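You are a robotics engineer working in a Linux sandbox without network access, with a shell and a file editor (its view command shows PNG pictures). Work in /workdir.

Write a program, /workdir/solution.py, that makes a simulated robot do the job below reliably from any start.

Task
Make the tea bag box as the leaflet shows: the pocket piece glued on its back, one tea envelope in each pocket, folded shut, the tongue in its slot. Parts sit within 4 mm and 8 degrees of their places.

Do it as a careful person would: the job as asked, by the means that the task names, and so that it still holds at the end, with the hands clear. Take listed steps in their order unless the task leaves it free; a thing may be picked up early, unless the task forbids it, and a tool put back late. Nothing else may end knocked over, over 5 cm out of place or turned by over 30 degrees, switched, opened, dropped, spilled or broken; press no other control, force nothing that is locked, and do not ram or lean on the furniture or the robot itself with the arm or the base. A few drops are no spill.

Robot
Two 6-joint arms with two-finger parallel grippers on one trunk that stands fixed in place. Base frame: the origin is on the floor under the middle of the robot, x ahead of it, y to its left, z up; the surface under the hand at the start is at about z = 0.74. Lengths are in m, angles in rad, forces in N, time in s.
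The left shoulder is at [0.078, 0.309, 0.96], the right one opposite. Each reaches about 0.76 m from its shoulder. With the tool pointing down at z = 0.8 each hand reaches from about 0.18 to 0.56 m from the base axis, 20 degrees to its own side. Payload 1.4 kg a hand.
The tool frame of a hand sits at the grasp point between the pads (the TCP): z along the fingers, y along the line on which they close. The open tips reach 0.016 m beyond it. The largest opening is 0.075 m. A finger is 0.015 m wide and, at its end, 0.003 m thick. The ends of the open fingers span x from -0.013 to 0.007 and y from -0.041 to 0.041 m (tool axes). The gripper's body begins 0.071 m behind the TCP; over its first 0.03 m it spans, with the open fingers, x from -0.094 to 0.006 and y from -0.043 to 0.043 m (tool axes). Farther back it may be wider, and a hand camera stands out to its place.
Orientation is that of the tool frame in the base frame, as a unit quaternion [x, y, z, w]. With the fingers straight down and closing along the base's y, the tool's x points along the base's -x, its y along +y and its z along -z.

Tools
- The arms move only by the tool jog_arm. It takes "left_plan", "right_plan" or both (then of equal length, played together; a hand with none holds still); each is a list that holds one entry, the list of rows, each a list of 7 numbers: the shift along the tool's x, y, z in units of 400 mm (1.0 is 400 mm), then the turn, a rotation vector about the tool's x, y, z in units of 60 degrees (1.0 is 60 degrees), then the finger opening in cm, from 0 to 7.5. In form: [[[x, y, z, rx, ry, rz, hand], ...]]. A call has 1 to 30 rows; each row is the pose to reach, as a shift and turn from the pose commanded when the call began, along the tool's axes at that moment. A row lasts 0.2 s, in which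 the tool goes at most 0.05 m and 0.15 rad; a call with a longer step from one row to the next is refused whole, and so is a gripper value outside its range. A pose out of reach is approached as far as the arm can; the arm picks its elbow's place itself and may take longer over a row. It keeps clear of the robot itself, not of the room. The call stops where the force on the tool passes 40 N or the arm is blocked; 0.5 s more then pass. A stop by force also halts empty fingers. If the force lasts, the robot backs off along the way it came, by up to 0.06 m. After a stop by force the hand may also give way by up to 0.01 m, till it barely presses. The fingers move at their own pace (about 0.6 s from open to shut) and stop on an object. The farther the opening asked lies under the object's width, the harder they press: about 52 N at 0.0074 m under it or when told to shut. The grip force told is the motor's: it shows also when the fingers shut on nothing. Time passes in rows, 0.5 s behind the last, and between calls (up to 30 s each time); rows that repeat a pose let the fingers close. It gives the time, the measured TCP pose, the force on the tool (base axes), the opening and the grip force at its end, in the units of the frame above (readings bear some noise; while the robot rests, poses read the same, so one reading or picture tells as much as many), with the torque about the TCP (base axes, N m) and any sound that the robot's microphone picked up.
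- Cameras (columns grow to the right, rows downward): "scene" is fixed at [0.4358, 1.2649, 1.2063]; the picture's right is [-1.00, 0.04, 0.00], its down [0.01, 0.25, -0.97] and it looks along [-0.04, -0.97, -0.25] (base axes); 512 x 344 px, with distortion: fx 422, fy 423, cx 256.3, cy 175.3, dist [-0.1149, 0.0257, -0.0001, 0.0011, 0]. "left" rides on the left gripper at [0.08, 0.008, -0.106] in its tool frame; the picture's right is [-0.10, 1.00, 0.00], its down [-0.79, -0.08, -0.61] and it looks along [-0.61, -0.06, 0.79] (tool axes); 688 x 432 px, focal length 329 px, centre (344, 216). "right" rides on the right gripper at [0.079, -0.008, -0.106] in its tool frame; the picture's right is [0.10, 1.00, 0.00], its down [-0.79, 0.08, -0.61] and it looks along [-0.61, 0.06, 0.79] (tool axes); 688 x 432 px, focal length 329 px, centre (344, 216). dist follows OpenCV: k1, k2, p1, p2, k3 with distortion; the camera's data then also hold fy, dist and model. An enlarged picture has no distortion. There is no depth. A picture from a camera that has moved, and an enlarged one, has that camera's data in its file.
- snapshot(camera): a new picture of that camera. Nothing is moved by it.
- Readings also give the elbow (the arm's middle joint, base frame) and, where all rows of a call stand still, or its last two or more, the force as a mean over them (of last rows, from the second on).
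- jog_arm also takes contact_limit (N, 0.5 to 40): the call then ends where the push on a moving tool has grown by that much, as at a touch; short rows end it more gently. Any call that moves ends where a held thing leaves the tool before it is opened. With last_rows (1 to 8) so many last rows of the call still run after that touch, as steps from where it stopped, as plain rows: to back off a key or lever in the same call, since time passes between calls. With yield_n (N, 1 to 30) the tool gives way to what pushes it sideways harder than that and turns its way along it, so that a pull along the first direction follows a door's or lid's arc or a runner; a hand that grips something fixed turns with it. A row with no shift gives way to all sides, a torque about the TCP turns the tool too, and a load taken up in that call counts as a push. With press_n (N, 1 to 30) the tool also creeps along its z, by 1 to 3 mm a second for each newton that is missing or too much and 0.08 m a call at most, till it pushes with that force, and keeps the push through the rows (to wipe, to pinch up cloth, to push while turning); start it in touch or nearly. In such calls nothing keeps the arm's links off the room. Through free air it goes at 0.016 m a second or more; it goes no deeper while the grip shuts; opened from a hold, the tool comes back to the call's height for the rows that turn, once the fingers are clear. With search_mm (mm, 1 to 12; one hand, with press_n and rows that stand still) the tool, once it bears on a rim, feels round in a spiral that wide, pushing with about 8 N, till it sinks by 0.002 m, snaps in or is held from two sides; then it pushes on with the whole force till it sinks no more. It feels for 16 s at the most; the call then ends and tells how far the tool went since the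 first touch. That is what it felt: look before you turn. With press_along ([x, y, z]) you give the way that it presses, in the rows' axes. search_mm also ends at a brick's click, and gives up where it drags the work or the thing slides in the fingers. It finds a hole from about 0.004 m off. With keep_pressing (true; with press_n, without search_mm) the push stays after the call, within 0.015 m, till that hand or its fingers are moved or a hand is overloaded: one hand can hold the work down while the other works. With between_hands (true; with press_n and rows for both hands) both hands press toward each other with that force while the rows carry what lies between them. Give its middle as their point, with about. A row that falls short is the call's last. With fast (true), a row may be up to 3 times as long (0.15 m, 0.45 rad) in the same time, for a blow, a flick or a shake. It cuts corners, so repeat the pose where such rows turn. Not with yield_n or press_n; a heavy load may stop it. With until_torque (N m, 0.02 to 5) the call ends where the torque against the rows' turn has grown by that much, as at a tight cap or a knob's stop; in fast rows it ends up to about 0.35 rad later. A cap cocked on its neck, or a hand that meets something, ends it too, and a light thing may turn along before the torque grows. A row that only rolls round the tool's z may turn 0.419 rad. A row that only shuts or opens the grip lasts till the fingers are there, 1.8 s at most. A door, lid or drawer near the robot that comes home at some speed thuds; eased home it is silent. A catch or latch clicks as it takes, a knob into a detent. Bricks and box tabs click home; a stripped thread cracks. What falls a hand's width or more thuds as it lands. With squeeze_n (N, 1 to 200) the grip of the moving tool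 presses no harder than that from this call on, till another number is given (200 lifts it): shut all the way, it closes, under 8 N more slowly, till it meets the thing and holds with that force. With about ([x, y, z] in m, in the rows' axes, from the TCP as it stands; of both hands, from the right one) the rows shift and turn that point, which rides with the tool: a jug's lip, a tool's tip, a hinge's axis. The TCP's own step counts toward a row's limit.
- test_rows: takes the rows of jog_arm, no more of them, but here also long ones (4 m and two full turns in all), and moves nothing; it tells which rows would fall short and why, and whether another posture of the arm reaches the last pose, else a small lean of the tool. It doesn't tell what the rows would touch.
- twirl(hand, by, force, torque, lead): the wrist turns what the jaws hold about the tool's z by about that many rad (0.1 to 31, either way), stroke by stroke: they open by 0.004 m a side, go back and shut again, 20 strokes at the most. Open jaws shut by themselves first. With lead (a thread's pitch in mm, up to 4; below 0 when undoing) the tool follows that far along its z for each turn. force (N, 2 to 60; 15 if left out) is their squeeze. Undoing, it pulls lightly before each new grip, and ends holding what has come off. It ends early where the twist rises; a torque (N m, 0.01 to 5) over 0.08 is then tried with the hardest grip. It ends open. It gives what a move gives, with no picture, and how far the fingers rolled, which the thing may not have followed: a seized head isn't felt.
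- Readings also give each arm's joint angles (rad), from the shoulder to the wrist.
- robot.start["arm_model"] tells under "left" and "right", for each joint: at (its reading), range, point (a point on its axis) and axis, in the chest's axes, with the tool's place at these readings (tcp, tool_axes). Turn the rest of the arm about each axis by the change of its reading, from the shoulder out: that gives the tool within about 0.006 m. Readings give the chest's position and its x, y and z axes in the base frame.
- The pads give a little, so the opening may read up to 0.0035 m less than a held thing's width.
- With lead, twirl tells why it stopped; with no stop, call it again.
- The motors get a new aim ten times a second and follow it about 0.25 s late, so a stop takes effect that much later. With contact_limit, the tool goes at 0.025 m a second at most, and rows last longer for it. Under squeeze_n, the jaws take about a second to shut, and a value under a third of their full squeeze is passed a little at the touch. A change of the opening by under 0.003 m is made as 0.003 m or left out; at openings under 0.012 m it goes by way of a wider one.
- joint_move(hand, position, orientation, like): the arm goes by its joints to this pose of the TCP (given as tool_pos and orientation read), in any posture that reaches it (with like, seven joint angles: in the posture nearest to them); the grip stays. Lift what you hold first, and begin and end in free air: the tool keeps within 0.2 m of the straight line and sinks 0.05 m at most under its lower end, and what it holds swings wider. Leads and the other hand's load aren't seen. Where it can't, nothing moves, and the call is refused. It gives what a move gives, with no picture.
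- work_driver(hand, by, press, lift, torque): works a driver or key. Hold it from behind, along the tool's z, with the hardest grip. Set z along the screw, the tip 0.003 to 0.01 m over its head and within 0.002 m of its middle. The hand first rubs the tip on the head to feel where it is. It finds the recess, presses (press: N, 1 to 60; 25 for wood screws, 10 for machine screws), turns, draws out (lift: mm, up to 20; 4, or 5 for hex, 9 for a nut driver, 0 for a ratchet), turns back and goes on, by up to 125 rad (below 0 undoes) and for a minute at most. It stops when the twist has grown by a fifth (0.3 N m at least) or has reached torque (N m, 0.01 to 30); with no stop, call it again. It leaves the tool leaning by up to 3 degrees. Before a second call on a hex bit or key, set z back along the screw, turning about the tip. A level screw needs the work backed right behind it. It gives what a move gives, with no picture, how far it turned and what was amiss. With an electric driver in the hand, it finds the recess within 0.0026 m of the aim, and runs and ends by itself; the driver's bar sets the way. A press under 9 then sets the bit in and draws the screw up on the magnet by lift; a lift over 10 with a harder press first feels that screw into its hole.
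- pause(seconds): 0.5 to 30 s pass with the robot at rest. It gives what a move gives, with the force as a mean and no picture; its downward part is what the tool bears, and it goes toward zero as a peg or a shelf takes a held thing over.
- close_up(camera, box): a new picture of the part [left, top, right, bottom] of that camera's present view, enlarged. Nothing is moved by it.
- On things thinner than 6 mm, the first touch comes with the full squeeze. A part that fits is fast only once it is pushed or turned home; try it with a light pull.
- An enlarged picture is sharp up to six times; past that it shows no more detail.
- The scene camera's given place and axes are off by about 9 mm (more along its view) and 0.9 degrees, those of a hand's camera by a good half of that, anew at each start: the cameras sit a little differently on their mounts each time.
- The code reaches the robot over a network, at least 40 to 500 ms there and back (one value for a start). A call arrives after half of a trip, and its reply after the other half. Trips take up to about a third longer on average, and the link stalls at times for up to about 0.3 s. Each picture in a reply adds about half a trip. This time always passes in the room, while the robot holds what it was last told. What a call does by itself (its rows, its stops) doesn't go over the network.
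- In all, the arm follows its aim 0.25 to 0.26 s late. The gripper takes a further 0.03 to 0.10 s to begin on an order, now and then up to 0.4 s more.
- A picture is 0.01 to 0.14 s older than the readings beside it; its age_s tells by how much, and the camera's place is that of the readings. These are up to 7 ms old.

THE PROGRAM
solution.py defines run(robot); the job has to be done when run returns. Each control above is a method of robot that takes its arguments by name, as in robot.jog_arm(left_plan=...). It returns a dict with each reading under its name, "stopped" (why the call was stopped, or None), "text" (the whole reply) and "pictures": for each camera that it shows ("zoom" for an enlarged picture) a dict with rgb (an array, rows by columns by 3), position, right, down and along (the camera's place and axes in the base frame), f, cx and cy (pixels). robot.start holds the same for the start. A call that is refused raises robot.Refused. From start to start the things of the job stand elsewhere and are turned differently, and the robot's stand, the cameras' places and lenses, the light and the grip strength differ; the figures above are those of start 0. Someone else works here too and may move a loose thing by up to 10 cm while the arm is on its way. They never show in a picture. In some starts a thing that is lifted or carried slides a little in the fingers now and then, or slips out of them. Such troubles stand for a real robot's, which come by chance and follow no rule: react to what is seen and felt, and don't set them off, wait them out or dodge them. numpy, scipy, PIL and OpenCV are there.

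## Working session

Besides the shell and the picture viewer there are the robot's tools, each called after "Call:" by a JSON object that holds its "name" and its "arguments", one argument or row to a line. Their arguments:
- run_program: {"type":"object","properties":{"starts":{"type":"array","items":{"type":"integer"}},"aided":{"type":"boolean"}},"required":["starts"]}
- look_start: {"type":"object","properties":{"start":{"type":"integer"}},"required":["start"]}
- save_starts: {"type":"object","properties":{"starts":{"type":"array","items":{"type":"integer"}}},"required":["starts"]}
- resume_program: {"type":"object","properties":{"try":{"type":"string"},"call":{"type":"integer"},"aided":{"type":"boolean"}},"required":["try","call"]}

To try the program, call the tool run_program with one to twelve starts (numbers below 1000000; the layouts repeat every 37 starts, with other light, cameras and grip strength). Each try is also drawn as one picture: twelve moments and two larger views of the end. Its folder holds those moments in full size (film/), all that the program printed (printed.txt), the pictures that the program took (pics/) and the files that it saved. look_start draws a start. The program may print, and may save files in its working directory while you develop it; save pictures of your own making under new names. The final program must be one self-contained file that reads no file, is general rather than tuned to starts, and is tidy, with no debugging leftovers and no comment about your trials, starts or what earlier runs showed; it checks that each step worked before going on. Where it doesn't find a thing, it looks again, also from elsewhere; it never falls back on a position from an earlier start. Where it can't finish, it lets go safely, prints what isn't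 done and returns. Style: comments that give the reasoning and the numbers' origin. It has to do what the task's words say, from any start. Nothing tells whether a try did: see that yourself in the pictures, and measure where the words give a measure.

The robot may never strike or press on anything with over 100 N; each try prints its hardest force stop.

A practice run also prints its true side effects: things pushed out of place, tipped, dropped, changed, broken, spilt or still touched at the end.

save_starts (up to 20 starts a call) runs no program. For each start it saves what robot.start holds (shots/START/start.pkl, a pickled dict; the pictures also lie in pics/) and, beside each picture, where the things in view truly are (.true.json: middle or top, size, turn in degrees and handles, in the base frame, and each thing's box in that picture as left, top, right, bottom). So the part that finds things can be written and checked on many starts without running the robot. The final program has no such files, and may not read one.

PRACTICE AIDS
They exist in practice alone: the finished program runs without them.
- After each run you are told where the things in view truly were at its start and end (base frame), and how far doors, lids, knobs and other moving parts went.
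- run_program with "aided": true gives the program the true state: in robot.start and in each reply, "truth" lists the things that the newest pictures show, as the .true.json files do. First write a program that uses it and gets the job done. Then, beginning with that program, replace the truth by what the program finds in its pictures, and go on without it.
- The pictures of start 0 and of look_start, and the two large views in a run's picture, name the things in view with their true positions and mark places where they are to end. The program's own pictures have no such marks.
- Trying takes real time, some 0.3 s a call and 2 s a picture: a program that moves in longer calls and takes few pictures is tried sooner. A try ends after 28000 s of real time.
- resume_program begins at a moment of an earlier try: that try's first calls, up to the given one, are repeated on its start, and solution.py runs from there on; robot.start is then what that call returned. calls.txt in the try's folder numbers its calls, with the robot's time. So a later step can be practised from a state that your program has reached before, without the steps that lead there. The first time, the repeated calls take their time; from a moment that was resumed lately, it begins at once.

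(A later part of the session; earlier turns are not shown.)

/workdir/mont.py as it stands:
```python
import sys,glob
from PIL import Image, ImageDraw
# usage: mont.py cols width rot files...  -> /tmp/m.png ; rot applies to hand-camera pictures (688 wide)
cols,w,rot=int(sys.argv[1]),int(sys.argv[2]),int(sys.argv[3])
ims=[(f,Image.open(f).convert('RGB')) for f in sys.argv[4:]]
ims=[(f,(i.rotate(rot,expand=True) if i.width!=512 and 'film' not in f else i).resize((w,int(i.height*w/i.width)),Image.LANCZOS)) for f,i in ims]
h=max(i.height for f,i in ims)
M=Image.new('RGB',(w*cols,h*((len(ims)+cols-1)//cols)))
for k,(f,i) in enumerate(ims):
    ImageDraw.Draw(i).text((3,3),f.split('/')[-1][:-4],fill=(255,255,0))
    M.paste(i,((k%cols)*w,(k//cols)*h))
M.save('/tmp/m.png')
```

Call:
{"name": "run_program", "arguments": {
  "starts": [186,188,191,193,195,197,199,201,203,206]
}}

```text
start 186: the program ran to its end; ended at 1053 s after 991 calls; force stops 0; side effects: none; picture: runs/137_start186/film.png
truly, at the start (base frame, m): tea bag box middle [0.417, 0.046, 0.741], turned -130.0 degrees; pleated pocket piece middle [0.331, 0.342, 0.792], turned -99.0 degrees; tea envelope middle [0.473, -0.244, 0.782], turned -95.0 degrees; tea envelope middle [0.294, -0.227, 0.782], turned -95.0 degrees; tea envelope middle [0.383, -0.236, 0.782], turned -95.0 degrees; tea bag box front middle [0.319, 0.129, 0.741], turned to 0.0 degrees (shut 90.0, open 0.0); tea bag box bottom middle [0.367, 0.088, 0.741], turned to 0.0 degrees (shut 90.0, open 0.0); sachet board middle [0.383, -0.236, 0.753], turned -95.0 degrees; tea bag box top middle [0.467, 0.003, 0.741], turned to 0.0 degrees (shut 90.0, open 0.0); tea bag box flap middle [0.493, -0.019, 0.741],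 turned to 0.0 degrees (shut 90.0, open 0.0); craft glue middle [0.472, 0.319, 0.814], turned -99.0 degrees; tea bag box tongue middle [0.508, -0.032, 0.741], turned to 0.0 degrees (shut 90.0, open 0.0); glue board middle [0.388, 0.333, 0.765], turned -99.0 degrees; leaflet middle [0.724, -0.022, 0.873], turned -78.0 degrees
truly, at the end (base frame, m): tea bag box middle [0.31, 0.06, 0.741], turned -176.0 degrees; pleated pocket piece middle [0.311, 0.06, 0.759], turned -176.0 degrees; tea envelope middle [0.31, 0.07, 0.763], turned -176.0 degrees; craft glue middle [0.473, 0.318, 0.814], turned -99.0 degrees; glue board middle [0.388, 0.333, 0.765], turned -99.0 degrees; sachet board middle [0.383, -0.236, 0.753], turned -95.0 degrees; tea bag box bottom middle [0.307, 0.106, 0.76], turned to 91.1 degrees (shut 90.0, open 0.0); tea bag box front middle [0.31, 0.061, 0.778], turned to 89.7 degrees (shut 90.0, open 0.0); tea bag box tongue middle [0.311, 0.044, 0.775], turned to 92.9 degrees (shut 90.0, open 0.0); tea bag box flap middle [0.312, 0.03, 0.78], turned to 91.9 degrees (shut 90.0, open 0.0); linen tray middle [0.575, 0.565, 0.76], turned -90.0 degrees; tea bag box top middle [0.313, 0.015, 0.761], turned to 90.5 degrees (shut 90.0, open 0.0)
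truly, parts that move: tea bag box front turns from 90 (shut) to 0 (open) degrees: 0 at the start, 0 to 89.7 on the way, 89.7 at the end; tea bag box bottom turns from 90 (shut) to 0 (open) degrees: 0 at the start, 0 to 91.2 on the way, 91.1 at the end; tea bag box top turns from 90 (shut) to 0 (open) degrees: 0 at the start, 0 to 91.8 on the way, 90.5 at the end; tea bag box flap turns from 90 (shut) to 0 (open) degrees: 0 at the start, -1.3 to 91.9 on the way, 91.9 at the end; tea bag box tongue turns from 90 (shut) to 0 (open) degrees: 0 at the start, 0 to 169.1 on the way, 92.9 at the end
The box is made.

start 188: the program ran to its end; ended at 1721 s after 1236 calls; force stops 0; side effects: cozy pockets broken; picture: runs/137_start188/film.png
truly, at the start (base frame, m): tea bag box middle [0.497, 0.048, 0.741], turned -164.0 degrees; pleated pocket piece middle [0.431, 0.317, 0.792], turned -71.0 degrees; tea envelope middle [0.573, -0.21, 0.782], turned -97.0 degrees; tea envelope middle [0.395, -0.188, 0.782], turned -97.0 degrees; tea envelope middle [0.484, -0.199, 0.782], turned -97.0 degrees; sachet board middle [0.484, -0.199, 0.753], turned -97.0 degrees; tea bag box tongue middle [0.53, -0.068, 0.741], turned to 0.0 degrees (shut 90.0, open 0.0); tea bag box flap middle [0.524, -0.049, 0.741], turned to 0.0 degrees (shut 90.0, open 0.0); tea bag box top middle [0.515, -0.015, 0.741], turned to 0.0 degrees (shut 90.0, open 0.0); glue board middle [0.486, 0.335, 0.765], turned -71.0 degrees; craft glue middle [0.566, 0.362, 0.814], turned -71.0 degrees; tea bag box bottom middle [0.479, 0.111, 0.741], turned to 0.0 degrees (shut 90.0, open 0.0); tea bag box front middle [0.462, 0.172, 0.741], turned to 0.0 degrees (shut 90.0, open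 0.0)
truly, at the end (base frame, m): tea bag box middle [0.409, 0.059, 0.741], turned -12.0 degrees; pleated pocket piece middle [0.409, 0.059, 0.759], turned -12.0 degrees; tea envelope middle [0.407, 0.05, 0.745], turned -12.0 degrees; tea envelope middle [0.407, 0.05, 0.754], turned -12.0 degrees; tea envelope middle [0.407, 0.05, 0.763], turned -12.0 degrees; glue board middle [0.486, 0.335, 0.765], turned -72.0 degrees; craft glue middle [0.567, 0.362, 0.814], turned -72.0 degrees; tea bag box tongue middle [0.433, 0.175, 0.755], turned to 1.0 degrees (shut 90.0, open 0.0); tea bag box flap middle [0.43, 0.157, 0.751], turned to 1.2 degrees (shut 90.0, open 0.0); sachet board middle [0.484, -0.199, 0.753], turned -97.0 degrees; tea bag box top middle [0.423, 0.123, 0.744], turned to 10.1 degrees (shut 90.0, open 0.0); tea bag box front middle [0.384, -0.06, 0.775], turned to -0.8 degrees (shut 90.0, open 0.0)
truly, parts that move: tea bag box tongue turns from 90 (shut) to 0 (open) degrees: 0 at the start, 0 to 1.1 on the way, 1 at the end; tea bag box flap turns from 90 (shut) to 0 (open) degrees: 0 at the start, 0 to 4.9 on the way, 1.2 at the end; tea bag box top turns from 90 (shut) to 0 (open) degrees: 0 at the start, 0 to 25.9 on the way, 10.1 at the end; tea bag box bottom turns from 90 (shut) to 0 (open) degrees: 0 at the start, 0 to 67.4 on the way, 24.8 at the end; tea bag box front turns from 90 (shut) to 0 (open) degrees: 0 at the start, -0.8 to 5.1 on the way, -0.8 at the end
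Trying to set the pocket piece on the back: the box is not where it was.
Trying to slide the envelopes home: the box has slipped out.
Trying to slide the envelopes home: the box has slipped out.
Trying to slide the envelopes home: the left hand cannot reach ([433.5  52.5 781.1] mm, [ -98.8 -133.6  -14.7] deg).
Trying to slide the envelopes home: the box has slipped out.
Trying to slide the envelopes home: the fingers have missed the box.
Not done: slide the envelopes home; fold the box shut.

start 191: the program ran to its end; ended at 1337 s after 1202 calls; force stops 0; side effects: cozy pockets broken; picture: runs/137_start191/film.png
truly, at the start (base frame, m): tea bag box middle [0.51, 0.035, 0.741], turned -47.0 degrees; pleated pocket piece middle [0.454, 0.349, 0.792], turned -91.0 degrees; tea envelope middle [0.565, -0.205, 0.782], turned -85.0 degrees; tea envelope middle [0.385, -0.22, 0.782], turned -85.0 degrees; tea envelope middle [0.475, -0.212, 0.782], turned -85.0 degrees; glue board middle [0.512, 0.348, 0.765], turned -91.0 degrees; craft glue middle [0.597, 0.346, 0.814], turned -91.0 degrees; sachet board middle [0.475, -0.212, 0.753], turned -85.0 degrees
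truly, at the end (base frame, m): tea bag box middle [0.492, 0.033, 0.741], turned -47.0 degrees; pleated pocket piece middle [0.334, 0.201, 0.758], turned -179.0 degrees; tea envelope middle [0.565, -0.205, 0.782], turned -85.0 degrees; tea envelope middle [0.385, -0.22, 0.782], turned -85.0 degrees; tea envelope middle [0.475, -0.212, 0.782], turned -85.0 degrees; glue board middle [0.512, 0.348, 0.765], turned -91.0 degrees; sachet board middle [0.475, -0.212, 0.753], turned -85.0 degrees; craft glue middle [0.596, 0.345, 0.814], turned -93.0 degrees; tea bag box front middle [0.399, -0.054, 0.741], turned to -0.0 degrees (shut 90.0, open 0.0)
truly, parts that move: tea bag box bottom turns from 90 (shut) to 0 (open) degrees: 0 at the start, 0 to 0.1 on the way, 0.1 at the end; tea bag box front turns from 90 (shut) to 0 (open) degrees: 0 at the start, 0 to 0 on the way, -0 at the end; tea bag box top turns from 90 (shut) to 0 (open) degrees: 0 at the start, 0 to 0.2 on the way, 0.2 at the end; tea bag box flap turns from 90 (shut) to 0 (open) degrees: 0 at the start, 0 to 0 on the way, 0 at the end; tea bag box tongue turns from 90 (shut) to 0 (open) degrees: 0 at the start, 0 to 0 on the way, -0 at the end
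Trying to set the pocket piece on the back: the piece is not to be made out from the side.
Trying to set the pocket piece on the back: the piece has slipped out.
Trying to set the pocket piece on the back: the piece has slipped out.
Trying to set the pocket piece on the back: the fingers have missed the piece.
Trying to set the pocket piece on the back: the piece does not keep its place.
Not done: set the pocket piece on the back; put the green envelope in; put the yellow envelope in; put the purple envelope in; slide the envelopes home; fold the box shut.

start 193: the program ran to its end; ended at 1396 s after 1129 calls; force stops 0; side effects: none; picture: runs/137_start193/film.png
truly, at the start (base frame, m): tea bag box middle [0.347, -0.015, 0.741], turned 42.0 degrees; pleated pocket piece middle [0.293, 0.246, 0.792], turned -81.0 degrees; tea envelope middle [0.466, -0.256, 0.782], turned -88.0 degrees; tea envelope middle [0.286, -0.262, 0.782], turned -88.0 degrees; tea envelope middle [0.376, -0.259, 0.782], turned -88.0 degrees; tea bag box top middle [0.303, 0.034, 0.741], turned to 0.0 degrees (shut 90.0, open 0.0); tea bag box flap middle [0.28, 0.06, 0.741], turned to 0.0 degrees (shut 90.0, open 0.0); tea bag box tongue middle [0.267, 0.074, 0.741], turned to 0.0 degrees (shut 90.0, open 0.0); tea bag box bottom middle [0.391, -0.064, 0.741], turned to 0.0 degrees (shut 90.0, open 0.0); sachet board middle [0.376, -0.259, 0.753], turned -88.0 degrees; tea bag box front middle [0.433, -0.111, 0.741], turned to 0.0 degrees (shut 90.0, open 0.0); craft glue middle [0.434, 0.268, 0.814], turned -81.0 degrees; glue board middle [0.35, 0.255, 0.765], turned -81.0 degrees
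truly, at the end (base frame, m): tea bag box middle [0.361, 0.001, 0.741], turned -165.0 degrees; pleated pocket piece middle [0.361, 0.001, 0.759], turned -165.0 degrees; tea envelope middle [0.36, 0.01, 0.763], turned -165.0 degrees; craft glue middle [0.433, 0.269, 0.814], turned -81.0 degrees; glue board middle [0.35, 0.255, 0.765], turned -81.0 degrees; sachet board middle [0.376, -0.259, 0.753], turned -88.0 degrees; tea towel middle [0.576, 0.517, 0.761], its own corners [[0.457, 0.588, 0.747], [0.457, 0.432, 0.759], [0.693, 0.446, 0.747], [0.693, 0.587, 0.747]], 32% lying open; linen tray middle [0.575, 0.515, 0.76], turned -90.0 degrees; tea bag box bottom middle [0.349, 0.045, 0.76], turned to 91.2 degrees (shut 90.0, open 0.0); tea bag box top middle [0.373, -0.043, 0.761], turned to 91.3 degrees (shut 90.0, open 0.0); tea bag box flap middle [0.369, -0.028, 0.78], turned to 91.0 degrees (shut 90.0, open 0.0); tea bag box tongue middle [0.365, -0.014, 0.775], turned to 94.1 degrees (shut 90.0, open 0.0); tea bag box front middle [0.361, 0.002, 0.778], turned to 89.6 degrees (shut 90.0, open 0.0)
truly, parts that move: tea bag box top turns from 90 (shut) to 0 (open) degrees: 0 at the start, 0 to 91.6 on the way, 91.3 at the end; tea bag box flap turns from 90 (shut) to 0 (open) degrees: 0 at the start, -1.3 to 91 on the way, 91 at the end; tea bag box tongue turns from 90 (shut) to 0 (open) degrees: 0 at the start, 0 to 170.9 on the way, 94.1 at the end; tea bag box bottom turns from 90 (shut) to 0 (open) degrees: 0 at the start, 0 to 91.3 on the way, 91.2 at the end; tea bag box front turns from 90 (shut) to 0 (open) degrees: 0 at the start, 0 to 89.8 on the way, 89.6 at the end
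Trying to slide the envelopes home: the purple envelope has not slid home.
The box is made.

start 195: the program ran to its end; ended at 904 s after 804 calls; force stops 0; side effects: none; picture: runs/137_start195/film.png
truly, at the start (base frame, m): tea bag box middle [0.523, 0.105, 0.741], turned 83.0 degrees; pleated pocket piece middle [0.49, 0.435, 0.792], turned -116.0 degrees; tea envelope middle [0.625, -0.125, 0.782], turned -87.0 degrees; tea envelope middle [0.446, -0.135, 0.782], turned -87.0 degrees; tea envelope middle [0.536, -0.13, 0.782], turned -87.0 degrees; glue board middle [0.542, 0.409, 0.765], turned -116.0 degrees; craft glue middle [0.618, 0.373, 0.814], turned -116.0 degrees
truly, at the end (base frame, m): tea bag box middle [0.422, 0.14, 0.741], turned 158.0 degrees; pleated pocket piece middle [0.421, 0.141, 0.759], turned 158.0 degrees; tea envelope middle [0.409, 0.109, 0.746], turned 158.0 degrees; tea envelope middle [0.446, -0.135, 0.782], turned -87.0 degrees; tea envelope middle [0.536, -0.13, 0.782], turned -87.0 degrees; tea bag box front middle [0.47, 0.26, 0.741], turned to 0.0 degrees (shut 90.0, open 0.0); tea bag box bottom middle [0.446, 0.201, 0.741], turned to 0.1 degrees (shut 90.0, open 0.0); glue board middle [0.541, 0.409, 0.765], turned -116.0 degrees; craft glue middle [0.618, 0.373, 0.814], turned -115.0 degrees; tea bag box top middle [0.398, 0.079, 0.744], turned to 9.3 degrees (shut 90.0, open 0.0); tea bag box flap middle [0.385, 0.047, 0.75], turned to 1.2 degrees (shut 90.0, open 0.0); tea bag box tongue middle [0.378, 0.03, 0.754], turned to -0.0 degrees (shut 90.0, open 0.0); sachet board middle [0.536, -0.13, 0.753], turned -87.0 degrees
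truly, parts that move: tea bag box tongue turns from 90 (shut) to 0 (open) degrees: 0 at the start, 0 to 0 on the way, -0 at the end; tea bag box flap turns from 90 (shut) to 0 (open) degrees: 0 at the start, 0 to 1.5 on the way, 1.2 at the end; tea bag box top turns from 90 (shut) to 0 (open) degrees: 0 at the start, 0 to 29.9 on the way, 9.3 at the end; tea bag box bottom turns from 90 (shut) to 0 (open) degrees: 0 at the start, 0 to 0.1 on the way, 0.1 at the end; tea bag box front turns from 90 (shut) to 0 (open) degrees: 0 at the start, 0 to 0 on the way, 0 at the end
Trying to put the green envelope in: the green is not where it was.
Trying to put the green envelope in: no room to take the green.
Trying to put the green envelope in: the green is not where it was.
Trying to put the green envelope in: no room to take the green.
Trying to put the green envelope in: the green envelope has not gone into its pocket.
Not done: put the green envelope in; put the yellow envelope in; put the purple envelope in; slide the envelopes home; fold the box shut.

start 197: the program ran to its end; ended at 1209 s after 1096 calls; force stops 1, the hardest at 54 N; side effects: none; picture: runs/137_start197/film.png
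truly, at the start (base frame, m): tea bag box middle [0.358, 0.093, 0.741], turned 175.0 degrees; pleated pocket piece middle [0.262, 0.395, 0.792], turned -104.0 degrees; tea envelope middle [0.425, -0.164, 0.782], turned -89.0 degrees; tea envelope middle [0.245, -0.167, 0.782], turned -89.0 degrees; tea envelope middle [0.335, -0.165, 0.782], turned -89.0 degrees; sachet board middle [0.335, -0.165, 0.753], turned -89.0 degrees; tea bag box bottom middle [0.364, 0.158, 0.741], turned to 0.0 degrees (shut 90.0, open 0.0); tea bag box front middle [0.37, 0.221, 0.741], turned to 0.0 degrees (shut 90.0, open 0.0); craft glue middle [0.4, 0.36, 0.814], turned -104.0 degrees; tea bag box tongue middle [0.347, -0.026, 0.741], turned to 0.0 degrees (shut 90.0, open 0.0); tea bag box top middle [0.352, 0.028, 0.741], turned to 0.0 degrees (shut 90.0, open 0.0); tea bag box flap middle [0.348, -0.007, 0.741], turned to 0.0 degrees (shut 90.0, open 0.0); glue board middle [0.318, 0.381, 0.765], turned -104.0 degrees; leaflet middle [0.637, -0.022, 0.873], turned -99.0 degrees
truly, at the end (base frame, m): tea bag box middle [0.323, 0.124, 0.741], turned 157.0 degrees; pleated pocket piece middle [0.323, 0.124, 0.759], turned 157.0 degrees; tea envelope middle [0.314, 0.105, 0.745], turned 158.0 degrees; tea envelope middle [0.415, 0.024, 0.742], turned -165.0 degrees; tea envelope middle [0.334, -0.165, 0.782], turned -89.0 degrees; craft glue middle [0.4, 0.36, 0.814], turned -107.0 degrees; glue board middle [0.318, 0.381, 0.765], turned -104.0 degrees; tea bag box front middle [0.372, 0.242, 0.741], turned to -0.0 degrees (shut 90.0, open 0.0); sachet board middle [0.334, -0.165, 0.753], turned -89.0 degrees; tea bag box bottom middle [0.348, 0.184, 0.741], turned to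 0.0 degrees (shut 90.0, open 0.0); tea bag box top middle [0.297, 0.063, 0.743], turned to 7.4 degrees (shut 90.0, open 0.0); tea towel middle [0.526, 0.617, 0.761], its own corners [[0.407, 0.688, 0.747], [0.407, 0.532, 0.759], [0.643, 0.546, 0.747], [0.643, 0.687, 0.747]], 32% lying open; linen tray middle [0.525, 0.615, 0.76], turned -90.0 degrees; tea bag box flap middle [0.284, 0.031, 0.748], turned to 1.3 degrees (shut 90.0, open 0.0); tea bag box tongue middle [0.277, 0.014, 0.751], turned to 0.0 degrees (shut 90.0, open 0.0)
truly, parts that move: tea bag box bottom turns from 90 (shut) to 0 (open) degrees: 0 at the start, 0 to 0.2 on the way, 0 at the end; tea bag box front turns from 90 (shut) to 0 (open) degrees: 0 at the start, 0 to 0 on the way, -0 at the end; tea bag box tongue turns from 90 (shut) to 0 (open) degrees: 0 at the start, 0 to 0 on the way, 0 at the end; tea bag box top turns from 90 (shut) to 0 (open) degrees: 0 at the start, 0 to 26.2 on the way, 7.4 at the end; tea bag box flap turns from 90 (shut) to 0 (open) degrees: 0 at the start, 0 to 4.3 on the way, 1.3 at the end
Trying to put the yellow envelope in: the yellow cannot be brought to its place.
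Trying to put the yellow envelope in: the fingers have missed the yellow.
Trying to put the yellow envelope in: the yellow cannot be brought to its place.
Trying to put the yellow envelope in: the yellow envelope has not gone into its pocket.
Trying to put the yellow envelope in: the fingers have missed the yellow.
Not done: put the yellow envelope in; put the purple envelope in; slide the envelopes home; fold the box shut.

start 199: the program ran to its end; ended at 2371 s after 2362 calls; force stops 0; side effects: none; picture: runs/137_start199/film.png
truly, at the start (base frame, m): tea bag box middle [0.471, 0.041, 0.741], turned -138.0 degrees; pleated pocket piece middle [0.401, 0.325, 0.792], turned -95.0 degrees; tea envelope middle [0.529, -0.182, 0.782], turned -87.0 degrees; tea envelope middle [0.35, -0.191, 0.782], turned -87.0 degrees; tea envelope middle [0.44, -0.186, 0.782], turned -87.0 degrees; sachet board middle [0.44, -0.186, 0.753], turned -87.0 degrees; tea bag box front middle [0.386, 0.137, 0.741], turned to 0.0 degrees (shut 90.0, open 0.0); tea bag box bottom middle [0.428, 0.089, 0.741], turned to 0.0 degrees (shut 90.0, open 0.0); tea bag box top middle [0.514, -0.009, 0.741], turned to 0.0 degrees (shut 90.0, open 0.0); tea bag box flap middle [0.537, -0.035, 0.741], turned to 0.0 degrees (shut 90.0, open 0.0); tea bag box tongue middle [0.55, -0.049, 0.741], turned to 0.0 degrees (shut 90.0, open 0.0); craft glue middle [0.543, 0.312, 0.814], turned -95.0 degrees; glue board middle [0.458, 0.32, 0.765], turned -95.0 degrees
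truly, at the end (base frame, m): tea bag box middle [0.364, -0.014, 0.741], turned 163.0 degrees; pleated pocket piece middle [0.364, -0.014, 0.759], turned 163.0 degrees; tea envelope middle [0.366, -0.006, 0.763], turned 164.0 degrees; glue board middle [0.458, 0.32, 0.765], turned -95.0 degrees; craft glue middle [0.544, 0.312, 0.814], turned -95.0 degrees; sachet board middle [0.439, -0.187, 0.753], turned -87.0 degrees; tea bag box top middle [0.351, -0.058, 0.761], turned to 91.7 degrees (shut 90.0, open 0.0); tea bag box flap middle [0.355, -0.043, 0.78], turned to 90.6 degrees (shut 90.0, open 0.0); tea bag box tongue middle [0.36, -0.029, 0.775], turned to 95.7 degrees (shut 90.0, open 0.0); tea bag box bottom middle [0.377, 0.029, 0.76], turned to 90.7 degrees (shut 90.0, open 0.0); tea bag box front middle [0.364, -0.013, 0.778], turned to 90.0 degrees (shut 90.0, open 0.0)
truly, parts that move: tea bag box front turns from 90 (shut) to 0 (open) degrees: 0 at the start, 0 to 94 on the way, 90 at the end; tea bag box bottom turns from 90 (shut) to 0 (open) degrees: 0 at the start, 0 to 90.9 on the way, 90.7 at the end; tea bag box top turns from 90 (shut) to 0 (open) degrees: 0 at the start, -0.2 to 92.2 on the way, 91.7 at the end; tea bag box flap turns from 90 (shut) to 0 (open) degrees: 0 at the start, -0.9 to 96.9 on the way, 90.6 at the end; tea bag box tongue turns from 90 (shut) to 0 (open) degrees: 0 at the start, 0 to 170.8 on the way, 95.7 at the end
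Trying to fold the box shut: the tongue does not stay bent.
Trying to fold the box shut: the tongue has not caught in its slot.
Trying to fold the box shut: the right hand cannot reach ([359.4  76.5 834.9] mm, [  -8.8 -179.6    4.7] deg).
Trying to fold the box shut: the tongue is not to be made out.
The box is made.

start 201: the program ran to its end; ended at 737 s after 663 calls; force stops 0; side effects: none; picture: runs/137_start201/film.png
truly, at the start (base frame, m): tea bag box middle [0.474, -0.082, 0.741], turned 53.0 degrees; pleated pocket piece middle [0.413, 0.212, 0.792], turned -66.0 degrees; tea envelope middle [0.583, -0.325, 0.782], turned -83.0 degrees; tea envelope middle [0.405, -0.346, 0.782], turned -83.0 degrees; tea envelope middle [0.494, -0.335, 0.782], turned -83.0 degrees; tea bag box tongue middle [0.378, -0.01, 0.741], turned to 0.0 degrees (shut 90.0, open 0.0); tea bag box flap middle [0.394, -0.021, 0.741], turned to 0.0 degrees (shut 90.0, open 0.0); tea bag box top middle [0.421, -0.042, 0.741], turned to 0.0 degrees (shut 90.0, open 0.0); glue board middle [0.466, 0.236, 0.765], turned -66.0 degrees; tea bag box bottom middle [0.526, -0.122, 0.741], turned to 0.0 degrees (shut 90.0, open 0.0); craft glue middle [0.543, 0.271, 0.814], turned -66.0 degrees; tea bag box front middle [0.576, -0.16, 0.741], turned to 0.0 degrees (shut 90.0, open 0.0); sachet board middle [0.494, -0.335, 0.753], turned -83.0 degrees
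truly, at the end (base frame, m): tea bag box middle [0.388, -0.082, 0.741], turned 172.0 degrees; pleated pocket piece middle [0.388, -0.082, 0.759], turned 172.0 degrees; tea envelope middle [0.382, -0.119, 0.747], turned 173.0 degrees; tea envelope middle [0.405, -0.346, 0.782], turned -83.0 degrees; tea envelope middle [0.494, -0.335, 0.782], turned -83.0 degrees; tea bag box tongue middle [0.372, -0.2, 0.754], turned to -0.0 degrees (shut 90.0, open 0.0); tea bag box flap middle [0.375, -0.181, 0.751], turned to 1.3 degrees (shut 90.0, open 0.0); sachet board middle [0.494, -0.335, 0.753], turned -83.0 degrees; craft glue middle [0.543, 0.272, 0.814], turned -66.0 degrees; glue board middle [0.466, 0.236, 0.765], turned -66.0 degrees; tea bag box top middle [0.379, -0.147, 0.744], turned to 10.1 degrees (shut 90.0, open 0.0); tea bag box front middle [0.404, 0.046, 0.741], turned to -0.0 degrees (shut 90.0, open 0.0)
truly, parts that move: tea bag box tongue turns from 90 (shut) to 0 (open) degrees: 0 at the start, 0 to 0 on the way, -0 at the end; tea bag box flap turns from 90 (shut) to 0 (open) degrees: 0 at the start, 0 to 1.5 on the way, 1.3 at the end; tea bag box top turns from 90 (shut) to 0 (open) degrees: 0 at the start, 0 to 29.1 on the way, 10.1 at the end; tea bag box bottom turns from 90 (shut) to 0 (open) degrees: 0 at the start, 0 to 0.3 on the way, 0 at the end; tea bag box front turns from 90 (shut) to 0 (open) degrees: 0 at the start, 0 to 0 on the way, -0 at the end
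Trying to put the green envelope in: the right hand was stopped.
Trying to put the green envelope in: no room to take the green.
Trying to put the green envelope in: no room to take the green.
Trying to put the green envelope in: no room to take the green.
Trying to put the green envelope in: no room to take the green.
Not done: put the green envelope in; put the yellow envelope in; put the purple envelope in; slide the envelopes home; fold the box shut.

start 203: the program ran to its end; ended at 295 s after 193 calls; force stops 0; side effects: none; picture: runs/137_start203/film.png
truly, at the start (base frame, m): tea bag box middle [0.357, 0.061, 0.741], turned 107.0 degrees; pleated pocket piece middle [0.279, 0.31, 0.792], turned -74.0 degrees; tea envelope middle [0.41, -0.249, 0.782], turned -99.0 degrees; tea envelope middle [0.233, -0.22, 0.782], turned -99.0 degrees; tea envelope middle [0.322, -0.235, 0.782], turned -99.0 degrees; tea bag box top middle [0.294, 0.042, 0.741], turned to 0.0 degrees (shut 90.0, open 0.0); tea bag box flap middle [0.261, 0.032, 0.741], turned to 0.0 degrees (shut 90.0, open 0.0); tea bag box bottom middle [0.419, 0.08, 0.741], turned to 0.0 degrees (shut 90.0, open 0.0); tea bag box tongue middle [0.242, 0.026, 0.741], turned to 0.0 degrees (shut 90.0, open 0.0); tea bag box front middle [0.48, 0.099, 0.741], turned to 0.0 degrees (shut 90.0, open 0.0); sachet board middle [0.322, -0.235, 0.753], turned -99.0 degrees; craft glue middle [0.417, 0.349, 0.814], turned -74.0 degrees; glue board middle [0.335, 0.326, 0.765], turned -74.0 degrees; leaflet middle [0.664, -0.002, 0.873], turned -98.0 degrees
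truly, at the end (base frame, m): tea bag box middle [0.357, 0.061, 0.741], turned 107.0 degrees; pleated pocket piece middle [0.279, 0.31, 0.792], turned -74.0 degrees; tea envelope middle [0.41, -0.249, 0.782], turned -99.0 degrees; tea envelope middle [0.233, -0.22, 0.782], turned -99.0 degrees; tea envelope middle [0.322, -0.235, 0.782], turned -99.0 degrees; craft glue middle [0.417, 0.349, 0.814], turned -74.0 degrees; glue board middle [0.335, 0.326, 0.765], turned -74.0 degrees; sachet board middle [0.322, -0.235, 0.753], turned -99.0 degrees; tea towel middle [0.526, 0.567, 0.761], its own corners [[0.407, 0.638, 0.747], [0.407, 0.482, 0.759], [0.643, 0.496, 0.747], [0.643, 0.637, 0.747]], 32% lying open; linen tray middle [0.525, 0.565, 0.76], turned -90.0 degrees; tea bag box bottom middle [0.419, 0.08, 0.741], turned to 0.0 degrees (shut 90.0, open 0.0); tea bag box top middle [0.294, 0.042, 0.741], turned to 0.0 degrees (shut 90.0, open 0.0); tea bag box flap middle [0.261, 0.032, 0.741], turned to 0.0 degrees (shut 90.0, open 0.0); tea bag box tongue middle [0.242, 0.026, 0.741], turned to 0.0 degrees (shut 90.0, open 0.0); tea bag box front middle [0.48, 0.099, 0.741], turned to 0.0 degrees (shut 90.0, open 0.0)
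truly, parts that move: tea bag box top turns from 90 (shut) to 0 (open) degrees: 0 at the start, 0 to 0 on the way, 0 at the end; tea bag box flap turns from 90 (shut) to 0 (open) degrees: 0 at the start, 0 to 0 on the way, 0 at the end; tea bag box bottom turns from 90 (shut) to 0 (open) degrees: 0 at the start, 0 to 0 on the way, 0 at the end; tea bag box tongue turns from 90 (shut) to 0 (open) degrees: 0 at the start, 0 to 0 on the way, 0 at the end; tea bag box front turns from 90 (shut) to 0 (open) degrees: 0 at the start, 0 to 0 on the way, 0 at the end
Trying to lay the pocket piece ready: no room to fetch the blank.
Trying to lay the pocket piece ready: no room to fetch the blank.
Trying to lay the pocket piece ready: no room to fetch the blank.
Trying to lay the pocket piece ready: no room to fetch the blank.
Trying to lay the pocket piece ready: no room to fetch the blank.
Not done: lay the pocket piece ready; spread the glue; set the pocket piece on the back; put the green envelope in; put the yellow envelope in; put the purple envelope in; slide the envelopes home; fold the box shut.

start 206: the program ran to its end; ended at 1285 s after 998 calls; force stops 0; side effects: none; picture: runs/137_start206/film.png
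truly, at the start (base frame, m): tea bag box middle [0.363, 0.063, 0.741], turned -76.0 degrees; pleated pocket piece middle [0.353, 0.391, 0.792], turned -94.0 degrees; tea envelope middle [0.472, -0.179, 0.782], turned -94.0 degrees; tea envelope middle [0.292, -0.167, 0.782], turned -94.0 degrees; tea envelope middle [0.382, -0.173, 0.782], turned -94.0 degrees; tea bag box bottom middle [0.3, 0.048, 0.741], turned to 0.0 degrees (shut 90.0, open 0.0); sachet board middle [0.382, -0.173, 0.753], turned -94.0 degrees; tea bag box front middle [0.239, 0.032, 0.741], turned to 0.0 degrees (shut 90.0, open 0.0); tea bag box top middle [0.427, 0.079, 0.741], turned to 0.0 degrees (shut 90.0, open 0.0); tea bag box flap middle [0.461, 0.088, 0.741], turned to 0.0 degrees (shut 90.0, open 0.0); tea bag box tongue middle [0.48, 0.092, 0.741], turned to 0.0 degrees (shut 90.0, open 0.0); craft glue middle [0.495, 0.381, 0.814], turned -94.0 degrees; glue board middle [0.41, 0.387, 0.765], turned -94.0 degrees
truly, at the end (base frame, m): tea bag box middle [0.301, 0.112, 0.741], turned -180.0 degrees; pleated pocket piece middle [0.3, 0.111, 0.759], turned -180.0 degrees; tea envelope middle [0.3, 0.121, 0.763], turned 180.0 degrees; craft glue middle [0.495, 0.38, 0.814], turned -94.0 degrees; glue board middle [0.41, 0.387, 0.765], turned -94.0 degrees; tea bag box bottom middle [0.301, 0.157, 0.76], turned to 91.4 degrees (shut 90.0, open 0.0); sachet board middle [0.382, -0.173, 0.753], turned -94.0 degrees; tea bag box front middle [0.301, 0.112, 0.778], turned to 89.3 degrees (shut 90.0, open 0.0); tea bag box tongue middle [0.301, 0.095, 0.775], turned to 93.3 degrees (shut 90.0, open 0.0); tea bag box flap middle [0.301, 0.081, 0.78], turned to 92.1 degrees (shut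 90.0, open 0.0); tea bag box top middle [0.301, 0.066, 0.761], turned to 90.2 degrees (shut 90.0, open 0.0)
truly, parts that move: tea bag box bottom turns from 90 (shut) to 0 (open) degrees: 0 at the start, 0 to 91.5 on the way, 91.4 at the end; tea bag box front turns from 90 (shut) to 0 (open) degrees: 0 at the start, 0 to 89.4 on the way, 89.3 at the end; tea bag box top turns from 90 (shut) to 0 (open) degrees: 0 at the start, 0 to 91.4 on the way, 90.2 at the end; tea bag box flap turns from 90 (shut) to 0 (open) degrees: 0 at the start, -0.9 to 92.1 on the way, 92.1 at the end; tea bag box tongue turns from 90 (shut) to 0 (open) degrees: 0 at the start, 0 to 171.1 on the way, 93.3 at the end
The box is made.
```

```bash
cd /workdir; cmp solution.py final_v3.py && echo "solution.py = v3"; cat src/j_fill.py; for s in 195 197 201 191 188; do echo "$s: $(ls runs/137_start$s/pics | grep png | sort -n | tail -42 | sed 's/.png//' | tr '\n' ' ')"; done
```

```text
solution.py = v3


# ------------------------------------------------------------------------------------------------
# Steps 3 to 5: an envelope goes into each pocket.
# ------------------------------------------------------------------------------------------------
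# In the rack an envelope is taken by its side edges from the label's side. Held so, the fingers would
# reach under it, so it is laid down and taken again at its tail, by the fingers' lowest corner.
RACK_GRIPS = [grip_at(vec(-3, 0, 9), vec(-22, 0, 0), 180, pitch - 90) for pitch in (40, 35, 30, 25, 18, 10, 0, -8)]
TAIL_GRIP = grip_at(TOE, vec(-30, 0, -2.2), 0, 36)
FLAT_GRIPS = [grip_at(TOE, vec(-8 if yaw == 0 else 8, 0, -2.2), yaw, pitch) for pitch in (10, 25, 0) for yaw in (0, 180)]


def entering(pocket, u, lift, dip):
    """An envelope's pose in the box's frame: the lower edge of its nose at u, lift (mm) over the
    pocket's floor, and its nose down by dip degrees."""
    R = about(Y, dip)
    return Pose(vec(u, 0, LEDGES[pocket][1] + lift) - R @ vec(34, 0, -2.5), R)


def way_in(pocket):
    """Aslant onto the ledge before the pocket's mouth, which forgives 3 mm along the way, and along the
    floor, until the fingers are 2 mm from the side walls."""
    mouth = MOUTHS[pocket]
    return [entering(pocket, mouth - 12, 6.8, 9), entering(pocket, mouth + 2, -0.5, 9),
            entering(pocket, mouth + 6, 0, 7), entering(pocket, (9, 10.5, 13)[pocket], 0.4, 5)]


class Filler(Carrier):
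    def filling_ease(self, box):
        return self.room.ease(self.right, [box @ way_in(k)[i] @ TAIL_GRIP for k in (0, 2) for i in (0, -1)], ("box", "table"), 0.075)

    def present_box(self):
        """Leave the box with its mouths toward the right hand and its top wing raised by about 12 degrees. Springy card
        is tipped a second time and farther, but not once it holds an envelope, which would slide out."""
        tilt = 32 + max(0, self.angles[TOP]) if self.angles[TOP] < 8.5 and all(self.where[name] for name in ORDER) else 0
        if not tilt and self.filling_ease(self.where["box"]) > 0.4:
            return
        places = sorted(self.places(self.filling_ease, [(0, 110)]),
                        key=lambda p: np.linalg.norm(p.p[:2] - (0.34, self.middle)) + abs(p.yaw - 70) / 600)
        pose = self.take_box_to([[p, tipped(p, TOP, tilt)] for p in places])[0]
        arm = self.arms[self.held["box"][0]]
        if tilt:
            self.tip_box(pose, TOP, tilt)
        self.set_down(pose)
        self.measure_creases(self.close_look(arm, "box"))
        self.park(self.left)

    def fill(self, name):
        if name not in self.held:
            self.present_box()
        self.lay_ready(name, (self.where["box"] @ vec(-60, -110, 0))[:2], self.right, [TAIL_GRIP], RACK_GRIPS, FLAT_GRIPS)
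        self.present_box()
        self.take(self.right, name, [TAIL_GRIP])
        self.check_held(name)
        self.insert(name)

    def over_roof(self, view, name):
        """Whether an envelope's colour shows on its pocket's roof, beside the notch."""
        pocket = ORDER.index(name)
        roof = np.array([vec(MOUTHS[pocket] + 3.5, side * v, ROOFS[pocket]) for v in range(20, 25) for side in (-1, 1)])
        share = sample(view.mask(name), view.pixels(self.where["box"] @ roof), 0).mean()
        note("  roof", name, share)  # DEV
        return share > 0.5

    def push_in(self, name, way):
        """The box is light and is pushed along by up to 10 mm, so a picture has to show the envelope's nose under the
        roof. How far does not matter, since it is slid home later, and more pushing would only wedge it."""
        arm = self.right
        arm.creep(*(self.tool_for(name, self.where["box"] @ pose) for pose in way), step=0.003)
        for _ in range(3):
            view = self.look(arm)
            past = self.past(view, name)
            self.put("box", max((locate([past], BOX, "card", self.where["box"] @ Pose(vec(u, 0, 0)), UNMOVED, points=self.whole("box"))
                                 for u in (0, 5, 10)), key=lambda entry: entry[1])[0])
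            self.sight(past, "box")
            depth = (self.where["box"].inv() @ arm.pose @ self.held[name][1] @ vec(34, 0, 0))[0] / MM - MOUTHS[ORDER.index(name)]
            note("  depth", depth, tr("envelope", "box"))  # DEV
            if self.over_roof(view, name):
                break
            if depth > 2.5:
                return
            arm.creep(arm.goal.shifted(self.where["box"].R @ vec(5, 0, -0.5)), step=0.003)
        raise Trouble(f"the {name} envelope has not gone into its pocket")

    def insert(self, name):
        """The side walls leave the envelope 3 mm on either side, so it is lined up while it is over them."""
        arm, pocket = self.right, ORDER.index(name)
        way, held = way_in(pocket), self.held[name][1]
        self.hover(name, "box", lambda: self.where["box"] @ way[0], (((37 - LEDGES[pocket][1]) * MM, 0.0013), (0.0, 0.002)))
        note(tr("envelope", "box"))  # DEV
        if np.linalg.norm(self.held[name][1].minus(held)[3:]) > 0.2:
            raise Trouble(f"the {name} envelope has turned in the fingers")
        try:
            self.push_in(name, way)
        except Trouble:
            arm.creep(*(self.tool_for(name, self.where["box"] @ pose) for pose in way[-2::-1]), step=0.008)
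            raise
        self.let_go(name, None)
        note(tr("envelope", "box"))  # DEV
195: 597_left 602_right 605_left 609_right 612_left 615_right 619_left 625_right 630_left 633_right 638_right 650_left 653_left 658_right 661_left 664_right 677_left 680_left 684_right 687_left 690_right 695_left 699_right 702_left 705_right 708_left 711_right 718_right 723_right 732_right 735_right 738_right 751_right 758_right 762_right 772_right 793_right 803_right 812_right 822_right 828_right 843_right 
197: 778_right 787_right 795_right 817_left 820_left 828_right 837_right 845_right 854_right 862_right 877_right 886_right 894_right 902_right 910_right 918_right 926_right 938_left 942_right 947_right 951_right 961_right 969_right 978_right 988_right 1002_right 1011_right 1021_right 1029_right 1038_right 1046_right 1061_right 1065_right 1069_right 1088_left 1094_right 1099_right 1103_right 1112_right 1120_right 1130_right 1138_right 
201: 433_left 434_zoom 436_right 437_zoom 438_zoom 439_zoom 445_left 446_zoom 449_right 450_zoom 451_zoom 452_zoom 458_right 464_right 480_right 483_right 493_right 497_right 503_right 513_right 521_right 533_right 540_right 544_right 555_right 564_right 586_right 594_right 600_right 608_right 634_left 637_left 641_right 656_left 659_left 662_right 676_left 679_left 683_right 698_left 701_left 704_right 
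191: 912_left 916_left 919_left 932_left 939_left 942_left 945_left 948_left 962_left 989_left 992_left 997_left 1000_left 1004_left 1011_left 1016_left 1024_left 1030_left 1093_left 1096_right 1100_left 1104_right 1107_left 1113_left 1117_left 1126_left 1130_left 1140_left 1145_left 1161_left 1164_left 1169_left 1172_left 1191_left 1203_left 1216_left 1239_left 1242_left 1245_left 1248_left 1252_left 1255_left 
188: 755_right 764_right 773_right 781_right 793_right 799_right 803_right 811_right 816_right 832_right 841_right 848_right 854_right 867_right 873_left 882_left 941_left 950_left 954_left 964_left 970_left 976_left 984_left 999_left 1012_left 1020_left 1029_left 1060_left 1072_left 1079_left 1089_left 1148_left 1158_left 1162_left 1167_left 1175_left 1184_left 1207_left 1216_left 1229_left 1235_left 1244_left 
```

```bash
cd /workdir/runs; ls 137_start195/pics | grep png | sort -n | tail -62 | head -21 | sed 's/.png//' | tr '\n' ' '; ls 137_start197/pics | grep png | sort -n | tail -70 | head -29 | sed 's/.png//' | tr '\n' ' '; python3 /workdir/mont.py 4 470 0 137_start201/pics/{564,586,594,600}_right.png 137_start201/pics/{608,641}_right.png 137_start195/pics/{793,843}_right.png 137_start197/pics/{778,837,894,926}_right.png; cat 137_start201/calls.txt | sed -n '575,600p' | tr '\n' ';'; grep -n -A12 "    def go(" /workdir/src/d_arm.py
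```

```text
500_zoom 504_left 505_zoom 507_right 508_zoom 509_zoom 510_zoom 516_left 522_left 533_left 536_left 546_left 550_left 556_right 568_left 571_left 574_right 577_left 580_right 594_left 597_left 532_right 544_right 549_right 552_right 563_right 583_right 592_right 598_right 605_right 620_right 626_right 635_right 647_right 654_right 658_right 668_right 684_right 693_right 702_right 710_right 719_right 727_right 735_right 747_left 751_right 756_right 760_right 770_right 778_right 575 637.8 s pause;576 638.8 s jog_arm;577 639.8 s pause;578 641.0 s jog_arm;579 642.7 s jog_arm;580 643.5 s jog_arm;581 646.7 s jog_arm;582 647.5 s jog_arm;583 649.7 s jog_arm;584 650.8 s pause;585 651.8 s pause;586 651.9 s snapshot;587 653.1 s jog_arm;588 654.1 s pause;589 654.2 s snapshot;590 656.5 s jog_arm;591 657.5 s pause;592 658.6 s pause;593 658.6 s snapshot;594 661.1 s jog_arm;595 663.1 s jog_arm;596 663.9 s jog_arm;597 665.0 s pause;598 665.9 s jog_arm;599 667.0 s pause;600 667.9 s jog_arm;139:    def go(self, *poses, step=0.02, **options):
140-        """Straight lines from the last goal through these poses. False if the call was stopped."""
141-        joints, at = [], self.goal
142-        for pose in poses:
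143-            d = pose.minus(at)
144-            count = int(max(np.linalg.norm(d[:3]) / step, np.linalg.norm(d[3:]) / 0.1) * 1.05) + 1
145-            joints += [self.joints_for(at.nudged(d * (i + 1) / count)) for i in range(count)]
146-            at = pose
147-        done = self.through(joints, step * 1.5, **options)
148-        if done:
149-            self.goal = poses[-1]
150-        return done
151-
```

View /tmp/m.png

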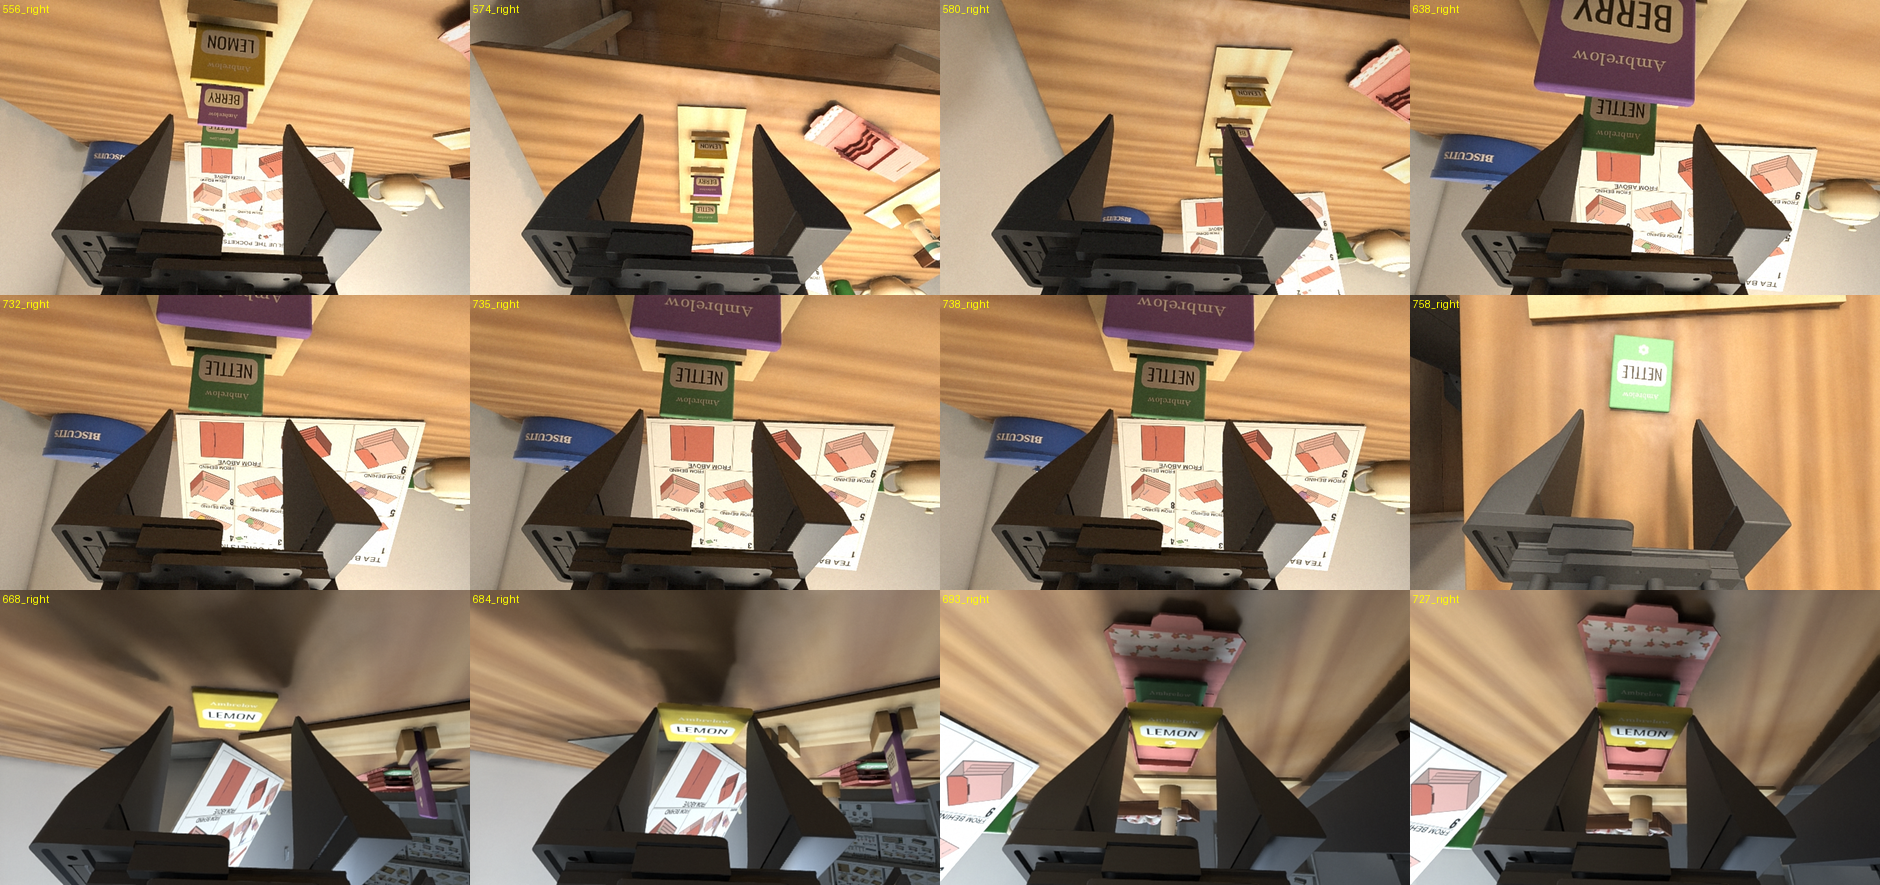

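```bash
cd /workdir/runs; python3 /workdir/mont.py 4 470 0 137_start195/pics/{556,574,580,638,732,735,738,758}_right.png 137_start197/pics/{668,684,693,727}_right.png; cp /tmp/m.png /tmp/m2.png
```

```text
(no output)
```

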